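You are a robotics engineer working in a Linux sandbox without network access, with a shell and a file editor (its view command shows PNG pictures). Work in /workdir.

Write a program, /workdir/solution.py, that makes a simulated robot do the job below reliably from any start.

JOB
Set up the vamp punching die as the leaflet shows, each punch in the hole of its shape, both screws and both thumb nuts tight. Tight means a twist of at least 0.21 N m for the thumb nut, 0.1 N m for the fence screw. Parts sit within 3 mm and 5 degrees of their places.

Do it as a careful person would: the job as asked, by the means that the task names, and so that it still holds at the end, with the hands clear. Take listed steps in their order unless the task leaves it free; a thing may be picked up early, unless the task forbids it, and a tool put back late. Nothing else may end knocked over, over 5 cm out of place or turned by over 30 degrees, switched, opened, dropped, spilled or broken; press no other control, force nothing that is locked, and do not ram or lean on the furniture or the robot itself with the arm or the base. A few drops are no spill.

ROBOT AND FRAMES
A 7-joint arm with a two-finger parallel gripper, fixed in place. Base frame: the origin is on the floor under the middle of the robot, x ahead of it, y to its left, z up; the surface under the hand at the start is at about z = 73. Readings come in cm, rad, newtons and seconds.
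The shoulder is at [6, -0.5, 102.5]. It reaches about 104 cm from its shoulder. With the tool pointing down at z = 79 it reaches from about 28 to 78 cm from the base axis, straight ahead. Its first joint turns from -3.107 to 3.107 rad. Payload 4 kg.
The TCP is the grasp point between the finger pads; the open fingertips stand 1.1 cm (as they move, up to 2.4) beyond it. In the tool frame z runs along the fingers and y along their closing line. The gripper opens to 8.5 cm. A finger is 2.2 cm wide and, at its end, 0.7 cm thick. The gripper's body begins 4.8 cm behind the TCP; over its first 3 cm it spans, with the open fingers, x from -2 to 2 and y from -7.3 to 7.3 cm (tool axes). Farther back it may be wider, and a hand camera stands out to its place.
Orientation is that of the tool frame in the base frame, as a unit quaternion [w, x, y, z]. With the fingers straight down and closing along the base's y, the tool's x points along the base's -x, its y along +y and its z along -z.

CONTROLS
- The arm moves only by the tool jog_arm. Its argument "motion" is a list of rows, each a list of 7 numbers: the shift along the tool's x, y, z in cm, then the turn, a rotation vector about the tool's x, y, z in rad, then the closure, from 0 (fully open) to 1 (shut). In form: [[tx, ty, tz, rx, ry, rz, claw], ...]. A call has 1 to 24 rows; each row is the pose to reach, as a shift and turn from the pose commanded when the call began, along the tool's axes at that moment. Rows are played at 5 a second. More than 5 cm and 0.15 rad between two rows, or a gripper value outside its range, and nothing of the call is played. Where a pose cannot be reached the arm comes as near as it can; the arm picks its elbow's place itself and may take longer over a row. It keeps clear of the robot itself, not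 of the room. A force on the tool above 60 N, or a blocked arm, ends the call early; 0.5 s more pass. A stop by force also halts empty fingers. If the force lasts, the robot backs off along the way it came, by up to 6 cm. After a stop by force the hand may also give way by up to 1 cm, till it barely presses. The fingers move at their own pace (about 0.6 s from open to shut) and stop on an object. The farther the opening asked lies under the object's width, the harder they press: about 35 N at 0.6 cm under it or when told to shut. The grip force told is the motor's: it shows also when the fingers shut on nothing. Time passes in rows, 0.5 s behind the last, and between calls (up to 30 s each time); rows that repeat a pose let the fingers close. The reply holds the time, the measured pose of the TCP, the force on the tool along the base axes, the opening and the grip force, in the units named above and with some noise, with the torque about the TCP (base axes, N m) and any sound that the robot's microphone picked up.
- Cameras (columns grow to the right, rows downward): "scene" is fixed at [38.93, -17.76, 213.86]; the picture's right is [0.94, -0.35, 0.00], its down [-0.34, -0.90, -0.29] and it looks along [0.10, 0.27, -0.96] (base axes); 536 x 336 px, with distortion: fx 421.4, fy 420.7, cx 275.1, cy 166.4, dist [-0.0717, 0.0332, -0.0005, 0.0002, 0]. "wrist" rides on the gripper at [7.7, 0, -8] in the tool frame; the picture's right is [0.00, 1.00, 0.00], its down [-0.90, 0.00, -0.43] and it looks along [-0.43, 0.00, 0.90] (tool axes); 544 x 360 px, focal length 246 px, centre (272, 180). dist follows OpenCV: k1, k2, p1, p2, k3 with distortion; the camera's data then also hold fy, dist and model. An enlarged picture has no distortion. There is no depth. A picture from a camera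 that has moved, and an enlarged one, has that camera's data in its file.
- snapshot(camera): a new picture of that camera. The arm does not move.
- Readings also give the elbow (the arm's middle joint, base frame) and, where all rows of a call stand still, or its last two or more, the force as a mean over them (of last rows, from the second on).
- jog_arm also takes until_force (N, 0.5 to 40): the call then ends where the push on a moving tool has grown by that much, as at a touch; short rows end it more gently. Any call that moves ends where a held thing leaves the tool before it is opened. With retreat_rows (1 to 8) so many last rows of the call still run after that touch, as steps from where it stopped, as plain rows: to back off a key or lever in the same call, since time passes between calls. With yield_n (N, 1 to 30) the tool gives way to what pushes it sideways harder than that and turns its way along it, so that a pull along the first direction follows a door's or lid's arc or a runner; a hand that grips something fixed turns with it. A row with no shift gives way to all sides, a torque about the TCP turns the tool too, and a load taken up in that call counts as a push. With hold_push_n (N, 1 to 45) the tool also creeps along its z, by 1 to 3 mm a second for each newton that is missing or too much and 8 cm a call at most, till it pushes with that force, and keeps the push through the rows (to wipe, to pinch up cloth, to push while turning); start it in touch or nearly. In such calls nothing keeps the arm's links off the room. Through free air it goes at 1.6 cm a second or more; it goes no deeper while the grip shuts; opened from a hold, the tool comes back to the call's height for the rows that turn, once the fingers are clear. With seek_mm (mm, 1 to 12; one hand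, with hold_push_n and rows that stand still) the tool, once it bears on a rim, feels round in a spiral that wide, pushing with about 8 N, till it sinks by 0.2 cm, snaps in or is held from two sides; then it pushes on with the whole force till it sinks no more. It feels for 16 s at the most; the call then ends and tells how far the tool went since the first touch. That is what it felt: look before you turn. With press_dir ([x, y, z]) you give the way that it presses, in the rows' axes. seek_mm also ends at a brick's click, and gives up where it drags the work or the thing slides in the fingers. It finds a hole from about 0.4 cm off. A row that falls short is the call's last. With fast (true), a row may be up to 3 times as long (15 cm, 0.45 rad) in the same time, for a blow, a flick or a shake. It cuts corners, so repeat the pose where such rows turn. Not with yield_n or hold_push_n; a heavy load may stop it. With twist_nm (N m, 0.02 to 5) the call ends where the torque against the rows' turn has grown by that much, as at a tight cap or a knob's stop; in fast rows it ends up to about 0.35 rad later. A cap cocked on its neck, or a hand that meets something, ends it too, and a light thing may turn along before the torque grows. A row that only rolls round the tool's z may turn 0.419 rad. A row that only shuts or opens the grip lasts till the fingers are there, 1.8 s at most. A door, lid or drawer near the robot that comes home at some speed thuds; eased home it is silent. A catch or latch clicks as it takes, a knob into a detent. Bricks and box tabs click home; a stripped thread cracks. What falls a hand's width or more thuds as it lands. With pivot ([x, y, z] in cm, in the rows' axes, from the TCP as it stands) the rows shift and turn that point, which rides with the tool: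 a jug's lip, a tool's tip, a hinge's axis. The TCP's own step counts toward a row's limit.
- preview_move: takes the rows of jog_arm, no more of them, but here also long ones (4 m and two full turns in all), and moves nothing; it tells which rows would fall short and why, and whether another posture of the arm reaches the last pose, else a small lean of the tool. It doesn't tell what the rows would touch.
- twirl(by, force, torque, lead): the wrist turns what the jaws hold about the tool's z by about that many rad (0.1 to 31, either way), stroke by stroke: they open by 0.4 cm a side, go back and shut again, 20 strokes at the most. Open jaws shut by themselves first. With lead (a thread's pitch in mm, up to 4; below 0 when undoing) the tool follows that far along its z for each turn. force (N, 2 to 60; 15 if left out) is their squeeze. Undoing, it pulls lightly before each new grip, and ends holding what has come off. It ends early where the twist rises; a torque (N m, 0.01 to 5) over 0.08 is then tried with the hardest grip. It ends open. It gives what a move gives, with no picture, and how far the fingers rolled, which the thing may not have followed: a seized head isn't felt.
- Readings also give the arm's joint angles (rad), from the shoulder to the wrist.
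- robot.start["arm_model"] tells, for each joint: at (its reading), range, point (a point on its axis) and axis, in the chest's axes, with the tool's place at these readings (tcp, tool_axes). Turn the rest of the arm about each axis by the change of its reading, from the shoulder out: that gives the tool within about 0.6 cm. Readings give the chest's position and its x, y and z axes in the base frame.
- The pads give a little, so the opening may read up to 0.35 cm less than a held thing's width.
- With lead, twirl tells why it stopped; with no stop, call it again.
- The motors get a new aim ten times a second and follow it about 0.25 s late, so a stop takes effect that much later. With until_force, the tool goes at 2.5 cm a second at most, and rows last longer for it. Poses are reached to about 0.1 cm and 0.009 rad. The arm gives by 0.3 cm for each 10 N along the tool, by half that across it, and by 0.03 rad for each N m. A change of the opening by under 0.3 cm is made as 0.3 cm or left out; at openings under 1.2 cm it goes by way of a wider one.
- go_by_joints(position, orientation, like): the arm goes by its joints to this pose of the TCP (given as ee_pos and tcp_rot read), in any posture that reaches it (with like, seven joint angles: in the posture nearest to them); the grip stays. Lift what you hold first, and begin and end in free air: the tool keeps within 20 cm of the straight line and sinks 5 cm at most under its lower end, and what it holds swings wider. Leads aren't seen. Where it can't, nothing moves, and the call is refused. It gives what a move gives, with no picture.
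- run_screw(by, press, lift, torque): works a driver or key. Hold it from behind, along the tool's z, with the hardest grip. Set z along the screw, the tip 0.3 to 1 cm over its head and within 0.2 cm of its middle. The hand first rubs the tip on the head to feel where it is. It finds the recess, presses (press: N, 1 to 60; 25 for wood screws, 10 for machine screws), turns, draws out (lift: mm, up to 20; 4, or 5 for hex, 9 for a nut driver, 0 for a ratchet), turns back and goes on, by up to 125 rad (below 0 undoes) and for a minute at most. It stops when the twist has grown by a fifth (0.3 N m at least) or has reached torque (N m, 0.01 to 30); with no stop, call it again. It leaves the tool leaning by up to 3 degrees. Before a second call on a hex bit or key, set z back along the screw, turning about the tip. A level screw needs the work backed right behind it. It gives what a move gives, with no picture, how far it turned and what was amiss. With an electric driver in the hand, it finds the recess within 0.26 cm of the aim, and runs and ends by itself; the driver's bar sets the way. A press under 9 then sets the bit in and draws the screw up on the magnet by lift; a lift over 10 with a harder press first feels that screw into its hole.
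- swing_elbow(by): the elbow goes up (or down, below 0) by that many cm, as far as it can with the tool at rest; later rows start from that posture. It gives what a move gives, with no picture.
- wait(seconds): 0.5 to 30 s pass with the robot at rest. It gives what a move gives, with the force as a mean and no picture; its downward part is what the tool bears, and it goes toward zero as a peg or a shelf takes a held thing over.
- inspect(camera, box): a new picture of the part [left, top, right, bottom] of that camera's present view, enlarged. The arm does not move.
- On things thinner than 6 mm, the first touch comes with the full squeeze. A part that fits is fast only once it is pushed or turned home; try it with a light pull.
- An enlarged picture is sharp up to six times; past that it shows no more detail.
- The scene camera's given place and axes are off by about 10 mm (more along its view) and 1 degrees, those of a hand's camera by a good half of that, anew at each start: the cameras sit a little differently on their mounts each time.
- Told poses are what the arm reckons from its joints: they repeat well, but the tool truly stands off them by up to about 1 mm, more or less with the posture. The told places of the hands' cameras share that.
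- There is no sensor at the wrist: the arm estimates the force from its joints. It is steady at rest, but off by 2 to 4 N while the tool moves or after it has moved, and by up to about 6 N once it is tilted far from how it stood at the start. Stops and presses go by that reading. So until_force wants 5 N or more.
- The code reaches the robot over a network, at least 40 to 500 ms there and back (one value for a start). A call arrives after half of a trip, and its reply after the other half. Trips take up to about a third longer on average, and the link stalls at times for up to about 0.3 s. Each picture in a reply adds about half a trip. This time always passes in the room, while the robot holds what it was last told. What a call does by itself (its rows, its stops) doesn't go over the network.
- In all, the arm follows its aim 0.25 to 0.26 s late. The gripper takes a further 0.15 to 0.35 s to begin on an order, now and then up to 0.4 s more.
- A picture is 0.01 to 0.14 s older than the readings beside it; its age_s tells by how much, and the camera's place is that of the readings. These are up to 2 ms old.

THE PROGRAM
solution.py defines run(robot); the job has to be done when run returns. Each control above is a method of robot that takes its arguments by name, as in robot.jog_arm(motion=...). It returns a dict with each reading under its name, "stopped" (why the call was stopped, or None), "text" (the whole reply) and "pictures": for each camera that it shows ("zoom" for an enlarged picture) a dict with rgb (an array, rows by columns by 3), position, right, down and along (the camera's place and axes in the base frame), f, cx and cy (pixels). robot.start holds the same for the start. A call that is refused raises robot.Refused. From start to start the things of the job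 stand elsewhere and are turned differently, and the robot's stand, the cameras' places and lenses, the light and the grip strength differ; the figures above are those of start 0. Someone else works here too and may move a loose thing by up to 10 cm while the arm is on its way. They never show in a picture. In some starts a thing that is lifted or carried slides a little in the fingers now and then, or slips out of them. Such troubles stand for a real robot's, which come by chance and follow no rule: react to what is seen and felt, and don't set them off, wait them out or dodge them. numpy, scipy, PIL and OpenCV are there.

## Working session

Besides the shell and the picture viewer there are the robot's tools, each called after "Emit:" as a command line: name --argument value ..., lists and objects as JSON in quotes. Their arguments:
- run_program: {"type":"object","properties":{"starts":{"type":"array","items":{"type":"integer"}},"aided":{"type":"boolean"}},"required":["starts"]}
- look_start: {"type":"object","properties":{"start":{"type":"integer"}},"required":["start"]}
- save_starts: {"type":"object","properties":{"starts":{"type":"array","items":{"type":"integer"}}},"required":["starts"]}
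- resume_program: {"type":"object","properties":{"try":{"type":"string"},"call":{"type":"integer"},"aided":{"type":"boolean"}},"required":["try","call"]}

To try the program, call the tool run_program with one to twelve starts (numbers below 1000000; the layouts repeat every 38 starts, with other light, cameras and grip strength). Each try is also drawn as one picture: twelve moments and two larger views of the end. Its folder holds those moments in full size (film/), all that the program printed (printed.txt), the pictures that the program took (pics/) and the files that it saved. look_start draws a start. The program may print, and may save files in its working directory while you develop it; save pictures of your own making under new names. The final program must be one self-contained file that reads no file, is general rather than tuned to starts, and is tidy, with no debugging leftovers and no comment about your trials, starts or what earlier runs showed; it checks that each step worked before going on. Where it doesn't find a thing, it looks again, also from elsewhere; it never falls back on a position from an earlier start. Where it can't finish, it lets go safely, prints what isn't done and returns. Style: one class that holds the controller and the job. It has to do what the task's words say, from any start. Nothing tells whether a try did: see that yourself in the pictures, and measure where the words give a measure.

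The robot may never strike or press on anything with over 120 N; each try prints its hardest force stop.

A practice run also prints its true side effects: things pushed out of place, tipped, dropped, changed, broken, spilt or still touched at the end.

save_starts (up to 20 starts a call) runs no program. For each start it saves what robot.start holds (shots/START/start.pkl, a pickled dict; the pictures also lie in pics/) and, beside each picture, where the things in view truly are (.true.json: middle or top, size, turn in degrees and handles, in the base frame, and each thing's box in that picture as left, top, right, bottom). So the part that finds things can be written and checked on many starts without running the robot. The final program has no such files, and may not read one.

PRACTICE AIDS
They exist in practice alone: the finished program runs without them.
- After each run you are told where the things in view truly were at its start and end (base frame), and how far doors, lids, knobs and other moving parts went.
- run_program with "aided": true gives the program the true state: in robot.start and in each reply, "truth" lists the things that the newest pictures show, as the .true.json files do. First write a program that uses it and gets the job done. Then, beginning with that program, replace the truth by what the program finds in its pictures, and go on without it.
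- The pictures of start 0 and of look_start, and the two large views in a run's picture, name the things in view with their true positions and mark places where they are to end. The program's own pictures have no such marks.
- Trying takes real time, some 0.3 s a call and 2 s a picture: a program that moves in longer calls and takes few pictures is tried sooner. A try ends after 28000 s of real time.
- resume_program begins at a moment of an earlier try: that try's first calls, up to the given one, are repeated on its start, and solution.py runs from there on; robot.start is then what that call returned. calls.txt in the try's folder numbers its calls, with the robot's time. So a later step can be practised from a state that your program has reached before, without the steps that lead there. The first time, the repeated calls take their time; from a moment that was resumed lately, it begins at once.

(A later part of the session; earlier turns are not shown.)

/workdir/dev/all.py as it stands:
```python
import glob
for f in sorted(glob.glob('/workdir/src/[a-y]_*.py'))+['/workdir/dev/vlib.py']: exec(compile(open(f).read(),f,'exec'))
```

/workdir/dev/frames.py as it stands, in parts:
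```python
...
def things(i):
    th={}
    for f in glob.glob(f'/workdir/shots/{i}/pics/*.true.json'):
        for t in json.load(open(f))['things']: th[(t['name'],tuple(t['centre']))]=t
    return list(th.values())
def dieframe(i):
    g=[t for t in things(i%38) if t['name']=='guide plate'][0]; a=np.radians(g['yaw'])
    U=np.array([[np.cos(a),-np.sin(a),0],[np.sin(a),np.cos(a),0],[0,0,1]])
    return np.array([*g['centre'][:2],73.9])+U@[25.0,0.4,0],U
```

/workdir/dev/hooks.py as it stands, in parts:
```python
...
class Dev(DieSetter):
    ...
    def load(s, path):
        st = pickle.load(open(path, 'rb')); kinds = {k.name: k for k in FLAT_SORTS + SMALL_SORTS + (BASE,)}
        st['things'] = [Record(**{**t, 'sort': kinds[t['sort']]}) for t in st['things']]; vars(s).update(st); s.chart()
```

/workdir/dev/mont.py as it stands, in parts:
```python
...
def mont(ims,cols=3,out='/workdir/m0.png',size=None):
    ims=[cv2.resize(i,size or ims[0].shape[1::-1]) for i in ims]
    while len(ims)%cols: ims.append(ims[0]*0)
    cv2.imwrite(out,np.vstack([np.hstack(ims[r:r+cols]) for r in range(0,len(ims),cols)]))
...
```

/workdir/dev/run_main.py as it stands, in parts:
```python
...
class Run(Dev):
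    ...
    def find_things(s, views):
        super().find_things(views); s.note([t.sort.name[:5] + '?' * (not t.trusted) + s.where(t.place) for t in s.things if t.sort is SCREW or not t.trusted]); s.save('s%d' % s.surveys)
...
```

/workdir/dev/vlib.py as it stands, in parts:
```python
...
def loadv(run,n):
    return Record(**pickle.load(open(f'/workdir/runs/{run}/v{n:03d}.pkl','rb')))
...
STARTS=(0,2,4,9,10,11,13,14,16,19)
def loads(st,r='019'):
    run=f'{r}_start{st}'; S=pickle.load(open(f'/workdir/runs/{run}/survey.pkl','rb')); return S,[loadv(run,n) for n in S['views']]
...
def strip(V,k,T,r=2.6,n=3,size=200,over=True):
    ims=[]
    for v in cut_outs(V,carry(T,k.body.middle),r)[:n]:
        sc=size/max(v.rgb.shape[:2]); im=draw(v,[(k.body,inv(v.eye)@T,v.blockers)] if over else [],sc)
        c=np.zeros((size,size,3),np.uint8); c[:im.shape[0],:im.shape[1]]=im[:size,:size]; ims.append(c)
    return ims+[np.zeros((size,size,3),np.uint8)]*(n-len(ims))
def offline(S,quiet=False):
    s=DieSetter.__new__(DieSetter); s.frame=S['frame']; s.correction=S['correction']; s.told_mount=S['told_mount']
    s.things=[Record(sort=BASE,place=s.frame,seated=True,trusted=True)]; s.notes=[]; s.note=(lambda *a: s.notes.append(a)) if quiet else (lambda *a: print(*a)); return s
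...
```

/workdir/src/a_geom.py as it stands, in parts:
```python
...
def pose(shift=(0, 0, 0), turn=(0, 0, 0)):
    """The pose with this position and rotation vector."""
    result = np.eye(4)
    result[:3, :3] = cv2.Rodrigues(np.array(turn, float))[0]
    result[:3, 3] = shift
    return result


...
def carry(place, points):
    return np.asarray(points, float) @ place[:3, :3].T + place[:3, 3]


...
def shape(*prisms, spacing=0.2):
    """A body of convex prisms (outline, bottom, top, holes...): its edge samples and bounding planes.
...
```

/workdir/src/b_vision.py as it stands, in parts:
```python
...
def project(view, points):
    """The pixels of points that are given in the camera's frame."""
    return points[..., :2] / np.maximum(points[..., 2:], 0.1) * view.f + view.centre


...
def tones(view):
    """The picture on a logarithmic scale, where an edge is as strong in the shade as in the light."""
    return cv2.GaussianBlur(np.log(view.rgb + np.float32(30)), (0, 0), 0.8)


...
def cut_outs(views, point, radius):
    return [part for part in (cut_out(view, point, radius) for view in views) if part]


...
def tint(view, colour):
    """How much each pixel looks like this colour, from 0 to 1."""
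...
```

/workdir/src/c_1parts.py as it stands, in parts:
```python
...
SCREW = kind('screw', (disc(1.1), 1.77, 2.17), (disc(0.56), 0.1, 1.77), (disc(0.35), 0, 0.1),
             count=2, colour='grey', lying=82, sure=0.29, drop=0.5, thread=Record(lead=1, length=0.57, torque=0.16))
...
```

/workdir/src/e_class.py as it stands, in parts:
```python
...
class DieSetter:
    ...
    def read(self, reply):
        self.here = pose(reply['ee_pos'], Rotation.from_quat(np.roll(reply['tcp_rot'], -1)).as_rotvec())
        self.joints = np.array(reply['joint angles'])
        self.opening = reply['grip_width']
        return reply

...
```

View /workdir/m0.png

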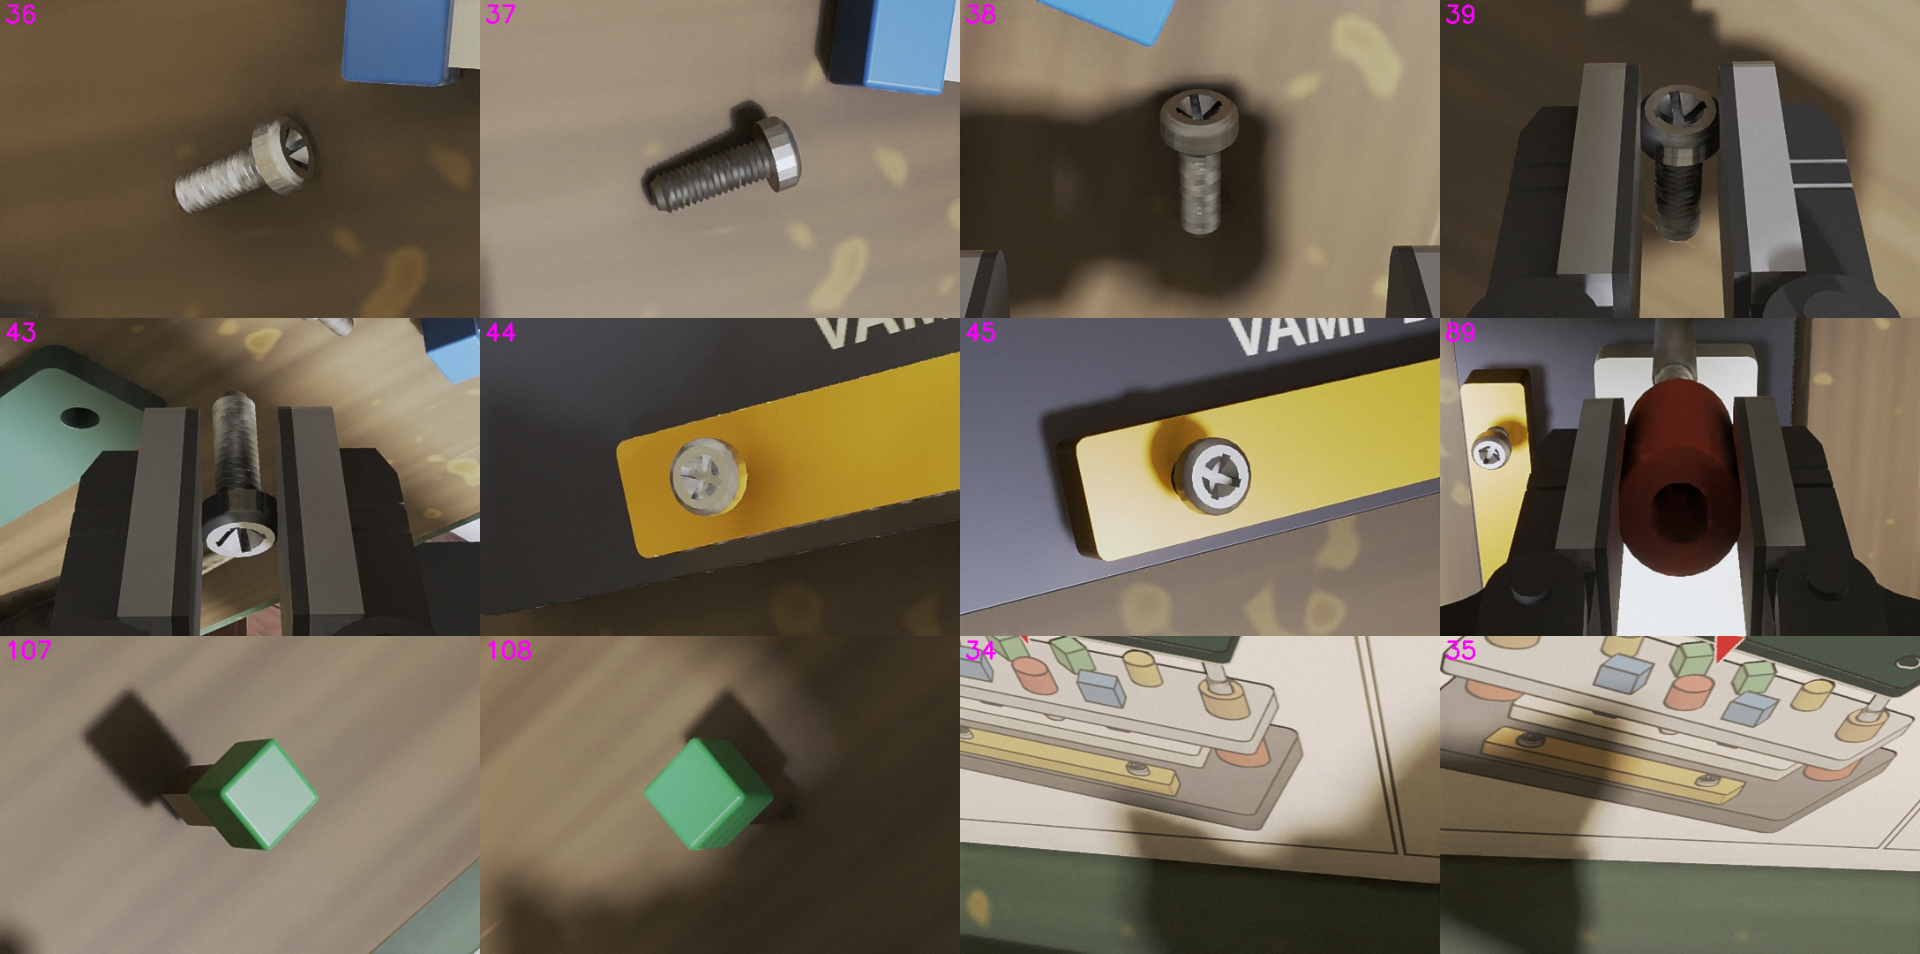

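```bash
cd /workdir; export OPENBLAS_NUM_THREADS=1; cat dev/frames.py dev/t_things.py; cat > /tmp/a.py <<'E'
exec(open('/workdir/dev/all.py').read())
for i in range(20):
    T=things(i)
    if i==0: print(T[:3] if isinstance(T,list) else list(T.items())[:3])
    break
E
python3 /tmp/a.py; ls shots/0 shots/0/pics; python3 -c "
import json;d=json.load(open('/workdir/shots/0/pics/000_scene.true.json'));print(json.dumps(d)[:2500])"
```

```text
import json,glob,numpy as np
def things(i):
    th={}
    for f in glob.glob(f'/workdir/shots/{i}/pics/*.true.json'):
        for t in json.load(open(f))['things']: th[(t['name'],tuple(t['centre']))]=t
    return list(th.values())
def dieframe(i):
    g=[t for t in things(i%38) if t['name']=='guide plate'][0]; a=np.radians(g['yaw'])
    U=np.array([[np.cos(a),-np.sin(a),0],[np.sin(a),np.cos(a),0],[0,0,1]])
    return np.array([*g['centre'][:2],73.9])+U@[25.0,0.4,0],U
exec(open('/workdir/dev/all.py').read())
for st in eval(sys.argv[1]):
    S,V=loads(st); t0=time.process_time(); s=offline(S,True); s.find_things(V)
    print(st,len(s.things),'%.0fs'%(time.process_time()-t0),' '.join(n[1][:3]+str(np.round(n[2][:4],2)).replace('0.','.') for n in s.notes))
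    print('   ',' '.join(describe(s,t) for t in s.things if t.sort is SCREW or not t.trusted or t.sort is STRIKE or (abs(t.place[2,2])<.99 and t.sort is not SLOT)))
    pickle.dump([(t.sort.name,t.place) for t in s.things if t.trusted],open(f'runs/019_start{st}/things.pkl','wb'))
[{'name': 'nylon pad', 'centre': [42.2, 53.8, 74.4], 'size': [13.8, 4.6, 1.0], 'yaw': 147.0, 'tilt': 0, 'foot_top_z': [73.9, 74.9], 'box': [202, 91, 242, 106]}, {'name': 'brass fence', 'centre': [56.4, 12.9, 74.4], 'size': [12.4, 1.8, 1.0], 'yaw': 123.0, 'tilt': 0, 'foot_top_z': [73.9, 74.9], 'box': [283, 177, 315, 201]}, {'name': 'guide plate', 'centre': [38.2, 46.0, 74.4], 'size': [19.8, 5.6, 1.0], 'yaw': -45.0, 'tilt': 0, 'foot_top_z': [73.9, 74.9], 'box': [191, 106, 221, 133]}]
shots/0:
pics
start.pkl

shots/0/pics:
000_scene.json
000_scene.png
000_scene.true.json
000_wrist.json
000_wrist.png
000_wrist.true.json
{"time_s": 0.0, "things": [{"name": "nylon pad", "centre": [42.2, 53.8, 74.4], "size": [13.8, 4.6, 1.0], "yaw": 147.0, "tilt": 0, "foot_top_z": [73.9, 74.9], "box": [202, 91, 242, 106]}, {"name": "brass fence", "centre": [56.4, 12.9, 74.4], "size": [12.4, 1.8, 1.0], "yaw": 123.0, "tilt": 0, "foot_top_z": [73.9, 74.9], "box": [283, 177, 315, 201]}, {"name": "guide plate", "centre": [38.2, 46.0, 74.4], "size": [19.8, 5.6, 1.0], "yaw": -45.0, "tilt": 0, "foot_top_z": [73.9, 74.9], "box": [191, 106, 221, 133]}, {"name": "strike plate", "centre": [31.8, 39.6, 75.1], "size": [19.8, 4.4, 2.4], "yaw": -45.0, "tilt": 0, "foot_top_z": [73.9, 76.3], "box": [180, 129, 202, 145]}, {"name": "round punch", "centre": [83.1, 16.5, 75.7], "size": [1.4, 1.4, 3.7], "yaw": -89.0, "tilt": 0, "foot_top_z": [73.9, 77.6]}, {"name": "round punch", "centre": [79.1, 24.0, 75.7], "size": [1.4, 1.4, 3.7], "yaw":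 -36.0, "tilt": 0, "foot_top_z": [73.9, 77.6]}, {"name": "diamond punch", "centre": [87.0, 1.0, 75.7], "size": [1.2, 1.2, 3.7], "yaw": 150.0, "tilt": 0, "foot_top_z": [73.9, 77.6], "box": [392, 186, 398, 192]}, {"name": "diamond punch", "centre": [51.2, 7.1, 75.7], "size": [1.2, 1.2, 3.7], "yaw": -129.0, "tilt": 0, "foot_top_z": [73.9, 77.6]}, {"name": "slot punch", "centre": [41.5, 22.4, 74.5], "size": [1.7, 1.2, 3.7], "yaw": -148.0, "tilt": 90, "foot_top_z": [73.9, 75.1], "box": [243, 173, 252, 182]}, {"name": "slot punch", "centre": [87.6, 6.3, 74.5], "size": [1.7, 1.2, 3.7], "yaw": -98.0, "tilt": 90, "foot_top_z": [73.9, 75.1], "box": [383, 173, 395, 179]}, {"name": "large punch", "centre": [63.2, -0.6, 75.7], "size": [1.7, 1.7, 3.7], "yaw": 4.0, "tilt": 0, "foot_top_z": [73.9, 77.6], "box": [330, 215, 336, 220]}, {"name": "rubber spring", "centre": [70.3, 29.4, 75.1], "size": [2.4, 2.4, 2.4], "yaw": 19.0, "tilt": 0, "foot_top_z": [73.9, 76.3], "box": [315, 129, 322, 138]}, {"name": "bronze bush", "centre": [47.4, 2.4, 73.9], "size": [1.9, 1.9, 1.4], "yaw": 140.0, "tilt": 90, "foot_top_z": [72.6, 75.1], "box": [282, 224, 288, 230]}, {"name": "rubber spring", "centre": [68.3, 11.7, 75.1], "size": [2.4, 2.4, 2.4], "yaw": 59.0, "tilt": 0, "foot_top_z": [73.9, 76.3], "box": [328, 176, 336, 184]}, {"name": "bronze bush", "centre": [68.7, 0.7, 74.6], "size": [1.9, 1.9, 1.4], "yaw": -70.0, "tilt": 0, "foot_top_z": [73.9, 75.3], "box": [343, 206, 349, 212]}, {"name": "thumb nut", "centre": [67.8, 34.5, 74.7], "size": [3.0, 3.0, 1.6], "yaw": 22.0, "tilt": 0, "foot_top_z": [73.9, 75.5
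```

```bash
cd /workdir; export OPENBLAS_NUM_THREADS=1; cat > /tmp/a.py <<'E'
exec(open('/workdir/dev/all.py').read())
import collections
for i in range(20):
    T=things(i); o,U=dieframe(i)
    if i==0: print(collections.Counter(t['name'] for t in T))
    print(i,[(t['name'][:6],np.round(U.T@(np.array(t['centre'])-o),1).tolist(),t['tilt']) for t in T if 'screw' in t['name'] and 'driver' not in t['name'] and 'block' not in t['name'] or 'leaf' in t['name'] or (U.T@(np.array(t['centre'])-o))[1]>13 and t['size'][0]<5])
E
python3 /tmp/a.py
```

```text
Counter({'round punch': 2, 'diamond punch': 2, 'slot punch': 2, 'rubber spring': 2, 'bronze bush': 2, 'nylon pad': 1, 'brass fence': 1, 'guide plate': 1, 'strike plate': 1, 'large punch': 1, 'thumb nut': 1})
0 []
1 [('round ', [12.1, 13.1, 1.8], 0)]
2 [('slot p', [11.6, 13.2, 1.8], 0)]
3 []
4 []
5 [('large ', [30.0, 13.5, 1.8], 0)]
6 [('fence ', [-10.1, -11.1, 0.4], 80)]
7 []
8 []
9 [('diamon', [32.2, 16.2, 0.9], 0)]
10 []
11 [('slot p', [-6.8, 14.3, 1.4], 68)]
12 []
13 [('round ', [17.8, 13.3, 1.8], 0), ('fence ', [14.0, -15.6, 0.4], 80)]
14 []
15 []
16 [('round ', [32.9, 16.4, 0.9], 0)]
17 []
18 [('bronze', [36.4, 13.0, 0.7], 0)]
19 [('slot p', [12.7, 13.1, 0.6], 90)]
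```

```bash
cd /workdir; export OPENBLAS_NUM_THREADS=1; cat > dev/t_cand.py <<'E'
# collects screw candidates (and all found things) of every survey dataset
exec(open('/workdir/dev/all.py').read())
def surveys():
    for st in STARTS:
        S,V=loads(st); yield f'019_{st}',S,V
    for st,rng in ((0,range(8,26)),(3,range(8,26)),(14,range(8,26)),(14,range(34,52))):
        S=pickle.load(open(f'runs/020_start{st}/state_s1.pkl','rb')); yield f'020_{st}_{rng[0]}',S,[loadv(f'020_start{st}',n) for n in rng]
if __name__=='__main__':
  for k,(name,S,V) in enumerate(surveys()):
    if k%2!=int(sys.argv[1]): continue
    s=offline(S,True); keep={}
    old=find_small
    def spy(views,sort,count,*a):
        r=old(views,sort,count+(3 if sort is SCREW else 0),*a); keep[sort.name]=r; return r
    find_small=spy; s.find_things(V); find_small=old
    pickle.dump(dict(keep=keep,things=[(t.sort.name,t.place,t.trusted) for t in s.things]),open(f'/tmp/cand_{name}.pkl','wb')); print(name,flush=True)
E
(python3 dev/t_cand.py 0 > /tmp/c0.txt 2>&1 &) ; timeout 570 python3 dev/t_cand.py 1; cat /tmp/c0.txt
```

```text
019_2
019_9
019_11
019_14
019_19
020_3_8
020_14_34
019_0
019_4
019_10
019_13
019_16
020_0_8
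020_14_8
```

```bash
cd /workdir; export OPENBLAS_NUM_THREADS=1; cat > /tmp/a.py <<'E'
__name__='x'
exec(open('/workdir/dev/t_cand.py').read())
rows=[]
for name,S,V in surveys():
    C=pickle.load(open(f'/tmp/cand_{name}.pkl','rb')); s=offline(S,True)
    print(name,' '.join('%.2f%s'%(a,Record and '[%.1f %.1f %.1f t%.0f]'%(*(inv(s.frame)@p@pose(SCREW.body.middle))[:3,3],np.degrees(np.arccos(p[2,2])))) for a,p in C['keep']['screw'][:6]))
E
python3 /tmp/a.py
```

```text
019_0 0.34[-10.1 -16.2 0.4 t82] 0.32[-8.9 -11.3 0.4 t83] 0.25[12.0 -23.8 0.2 t87] 0.24[2.6 14.8 1.9 t63] 0.24[11.1 -24.4 0.5 t77] 0.22[9.6 11.7 3.2 t59]
019_2 0.36[3.8 -13.2 0.4 t80] 0.26[11.3 -13.0 1.5 t72] 0.24[-39.9 -24.6 -0.3 t88] 0.24[-2.2 -10.2 0.6 t97] 0.24[28.4 13.5 1.5 t88] 0.19[11.8 13.5 4.3 t53]
019_4 0.35[12.3 3.0 0.4 t84] 0.31[-13.1 -1.8 0.4 t83] 0.27[-40.0 -24.5 -0.4 t82] 0.26[18.4 13.8 1.6 t81] 0.23[-13.1 14.6 1.9 t58] 0.19[-14.1 -0.7 0.9 t107]
019_9 0.27[-1.7 -7.1 0.4 t79] 0.26[-8.4 -6.3 0.9 t112] 0.24[-8.5 -8.1 0.6 t91] 0.22[-17.5 -17.2 1.2 t86] 0.21[17.0 -14.5 2.1 t83] 0.20[-0.8 -19.4 2.3 t92]
019_10 0.33[-15.2 18.3 -0.2 t59] 0.33[12.7 -11.2 0.4 t79] 0.32[-14.1 16.2 1.8 t57] 0.28[-11.9 6.0 0.4 t82] 0.24[11.4 16.0 1.9 t56] 0.22[-13.0 14.7 1.9 t57]
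019_11 0.31[-9.3 -7.3 0.4 t83] 0.29[14.3 5.8 0.3 t83] 0.22[32.4 -1.5 1.6 t39] 0.20[-6.7 13.3 1.8 t106] 0.15[12.7 -11.3 2.0 t83] 0.00[-10.2 13.9 2.3 t0]
019_13 0.39[13.9 -15.7 0.4 t80] 0.35[-13.4 -2.9 0.4 t86] 0.27[14.0 2.3 1.6 t54] 0.14[15.6 6.4 1.7 t92] 0.14[16.0 7.7 1.8 t55] 0.13[15.2 6.5 0.7 t59]
019_14 0.30[-8.0 -15.6 0.4 t77] 0.29[4.0 11.1 0.4 t85] 0.21[14.7 16.0 1.9 t58] 0.20[15.6 17.2 -0.2 t60] 0.00[12.8 14.5 2.3 t0] 0.00[16.0 14.5 2.3 t0]
019_16 0.42[5.7 -15.3 0.4 t80] 0.30[17.2 -6.9 0.5 t82] 0.26[10.0 13.0 4.4 t60] 0.23[-3.7 15.0 1.5 t85] 0.20[-13.8 17.5 -0.2 t56] 0.19[-16.6 16.1 1.9 t58]
019_19 0.34[-9.2 -16.9 0.4 t83] 0.29[-13.1 3.4 0.4 t82] 0.26[-14.4 -18.0 0.6 t95] 0.21[-27.6 -18.5 0.5 t90] 0.20[-22.0 -17.0 0.6 t94] 0.19[-12.8 16.2 1.7 t55]
020_0_8 0.35[-10.1 -16.2 0.4 t84] 0.24[-9.0 -11.7 0.6 t93] 0.24[19.3 13.1 4.4 t56] 0.21[1.8 13.0 1.3 t60] 0.19[20.5 -1.9 0.5 t92] 0.16[11.1 17.2 -0.2 t60]
020_3_8 0.33[-4.9 19.5 -0.2 t56] 0.24[6.2 19.8 -0.5 t80] 0.24[-13.3 19.2 -0.2 t57] 0.24[24.8 15.1 1.6 t81] 0.23[23.8 17.4 -0.2 t57] 0.23[25.6 17.4 -0.2 t58]
020_14_8 0.34[21.9 19.0 -0.2 t59] 0.30[27.2 16.3 1.5 t79] 0.30[27.4 17.7 -0.4 t88] 0.27[4.0 11.1 0.4 t84] 0.27[-8.2 -15.5 0.5 t90] 0.25[15.1 17.1 -0.1 t60]
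020_14_34 0.40[12.1 20.0 -0.5 t76] 0.38[14.4 19.3 -0.0 t109] 0.36[16.3 19.1 -0.0 t109] 0.28[19.3 18.8 -0.0 t109] 0.27[4.0 11.1 0.4 t78] 0.19[12.0 17.2 2.2 t109]
```

```bash
cd /workdir; export OPENBLAS_NUM_THREADS=1; cat > /tmp/a.py <<'E'
__name__='x'
exec(open('/workdir/dev/t_cand.py').read())
ims=[]
for name,S,V in surveys():
    if name not in ('019_0','019_2','019_9','019_10','019_14','020_0_8','020_14_8','019_19'): continue
    C=pickle.load(open(f'/tmp/cand_{name}.pkl','rb')); s=offline(S,True)
    good=[p for a,p in C['keep']['screw'] if carry(inv(s.frame)@p,SCREW.body.middle)[2]<0.95 and abs(carry(inv(s.frame)@p,SCREW.body.middle)[1]+4)<18 and a>0.235][:2]
    while len(good)<2: good.append(good[0])
    for p in good: ims+=strip(V,SCREW,p,2.0,5,150,False)
mont(ims,10,'/workdir/m0.png')
E
python3 /tmp/a.py
```

```text
(no output)
```

View /workdir/m0.png

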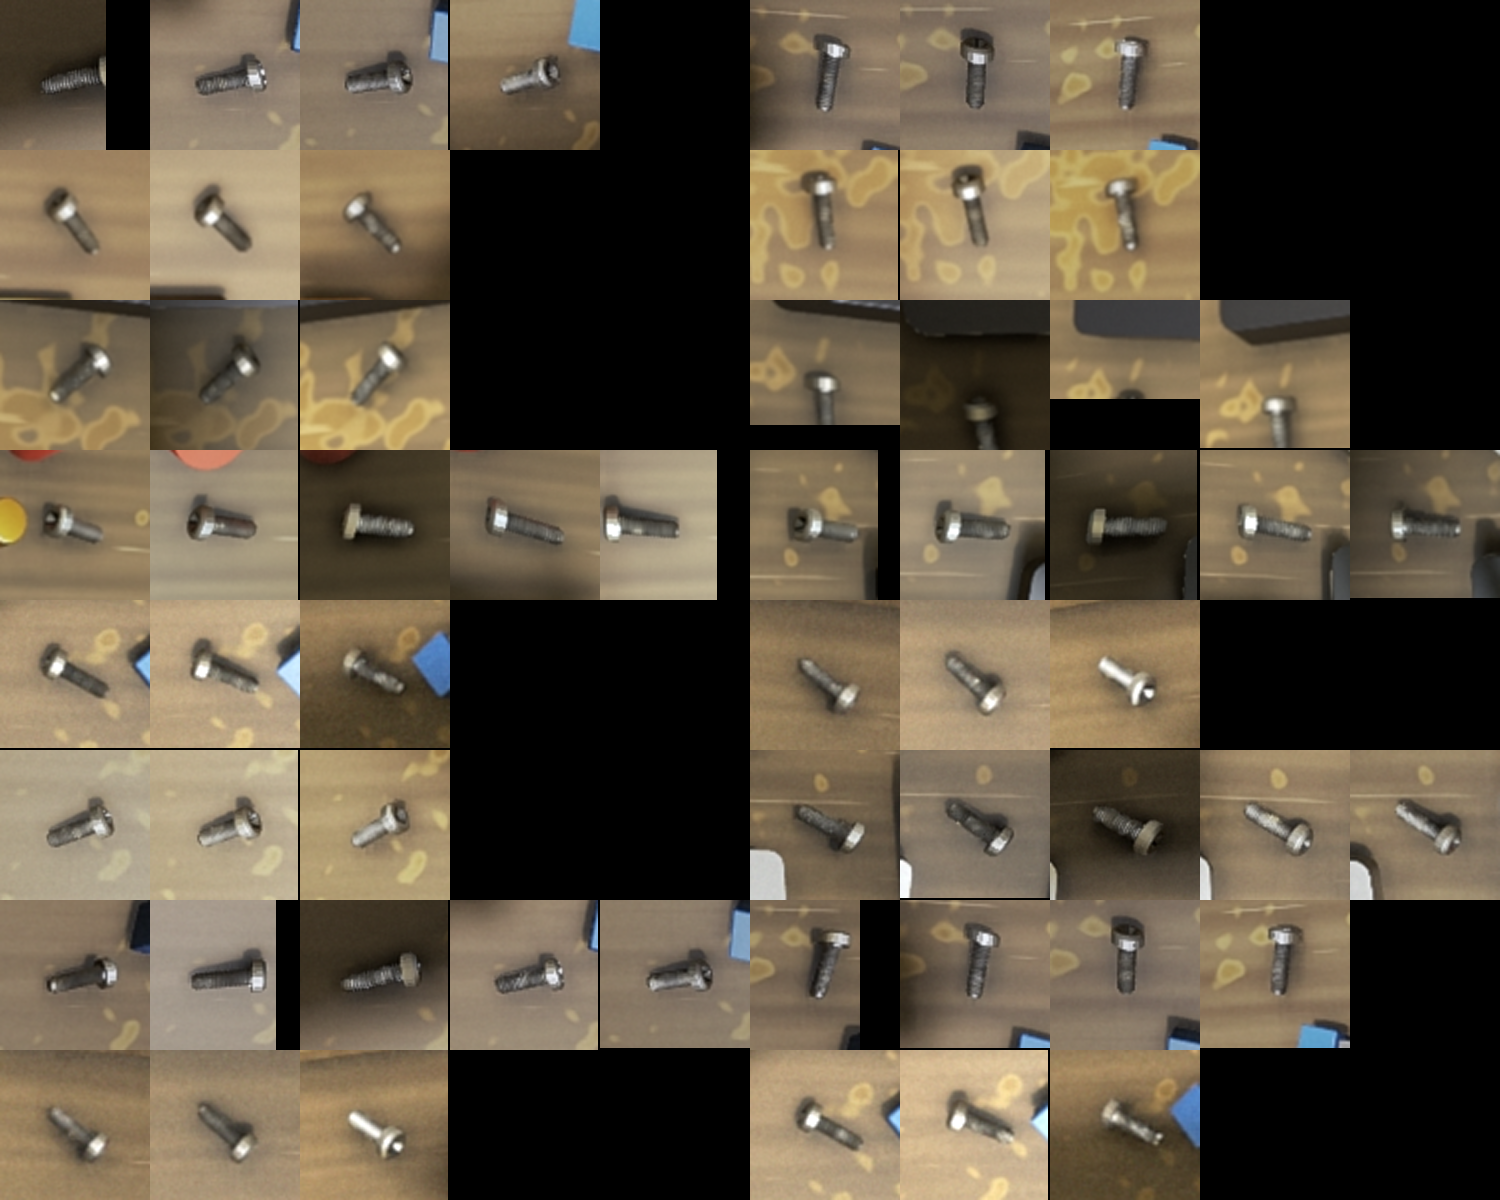

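```bash
cd /workdir; export OPENBLAS_NUM_THREADS=1; cat > /tmp/a.py <<'E'
__name__='x'
exec(open('/workdir/dev/t_cand.py').read())
ims=[]
def alt(view,scale):
    t=tones(view); k=max(1,int(scale*0.3))
    usual=np.dstack([cv2.resize(ndimage.median_filter(t[k//2::k,k//2::k,c],9),t.shape[1::-1]) for c in range(3)])
    d=t-usual; warm=usual[...,0]-usual[...,2]
    paler=(d[...,2]-d[...,0])/(0.5*abs(warm)+0.05)
    return paler.clip(0,1), (paler.clip(-1,1)*0.6+ (abs(d[...,1])/0.3).clip(0,1)*0.6-0.2).clip(0,1)
for name,S,V in surveys():
    if name not in ('019_0','019_2','019_9','019_10','019_14','020_0_8','019_19'): continue
    C=pickle.load(open(f'/tmp/cand_{name}.pkl','rb')); s=offline(S,True)
    p=[p for a,p in C['keep']['screw'] if carry(inv(s.frame)@p,SCREW.body.middle)[2]<0.95 and abs(carry(inv(s.frame)@p,SCREW.body.middle)[1]+4)<18 and a>0.235][-1]
    c=carry(p,SCREW.body.middle)
    for v in cut_outs(V,c,5)[:3]:
        e=carry(inv(v.eye),c); sc=v.f/e[2]; m=project(v,e)
        cut=lambda im: cv2.resize(cv2.getRectSubPix(im,(int(5*sc),)*2,tuple(m)),(150,150))
        g=lambda t: np.dstack([cut((t*255).astype(np.uint8))]*3)
        ims+=[cut(np.ascontiguousarray(v.rgb[:,:,::-1])),g(tint(v,'grey')),*map(g,alt(v,sc))]
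mont(ims,12,'/workdir/m0.png')
E
python3 /tmp/a.py
```

```text
(no output)
```

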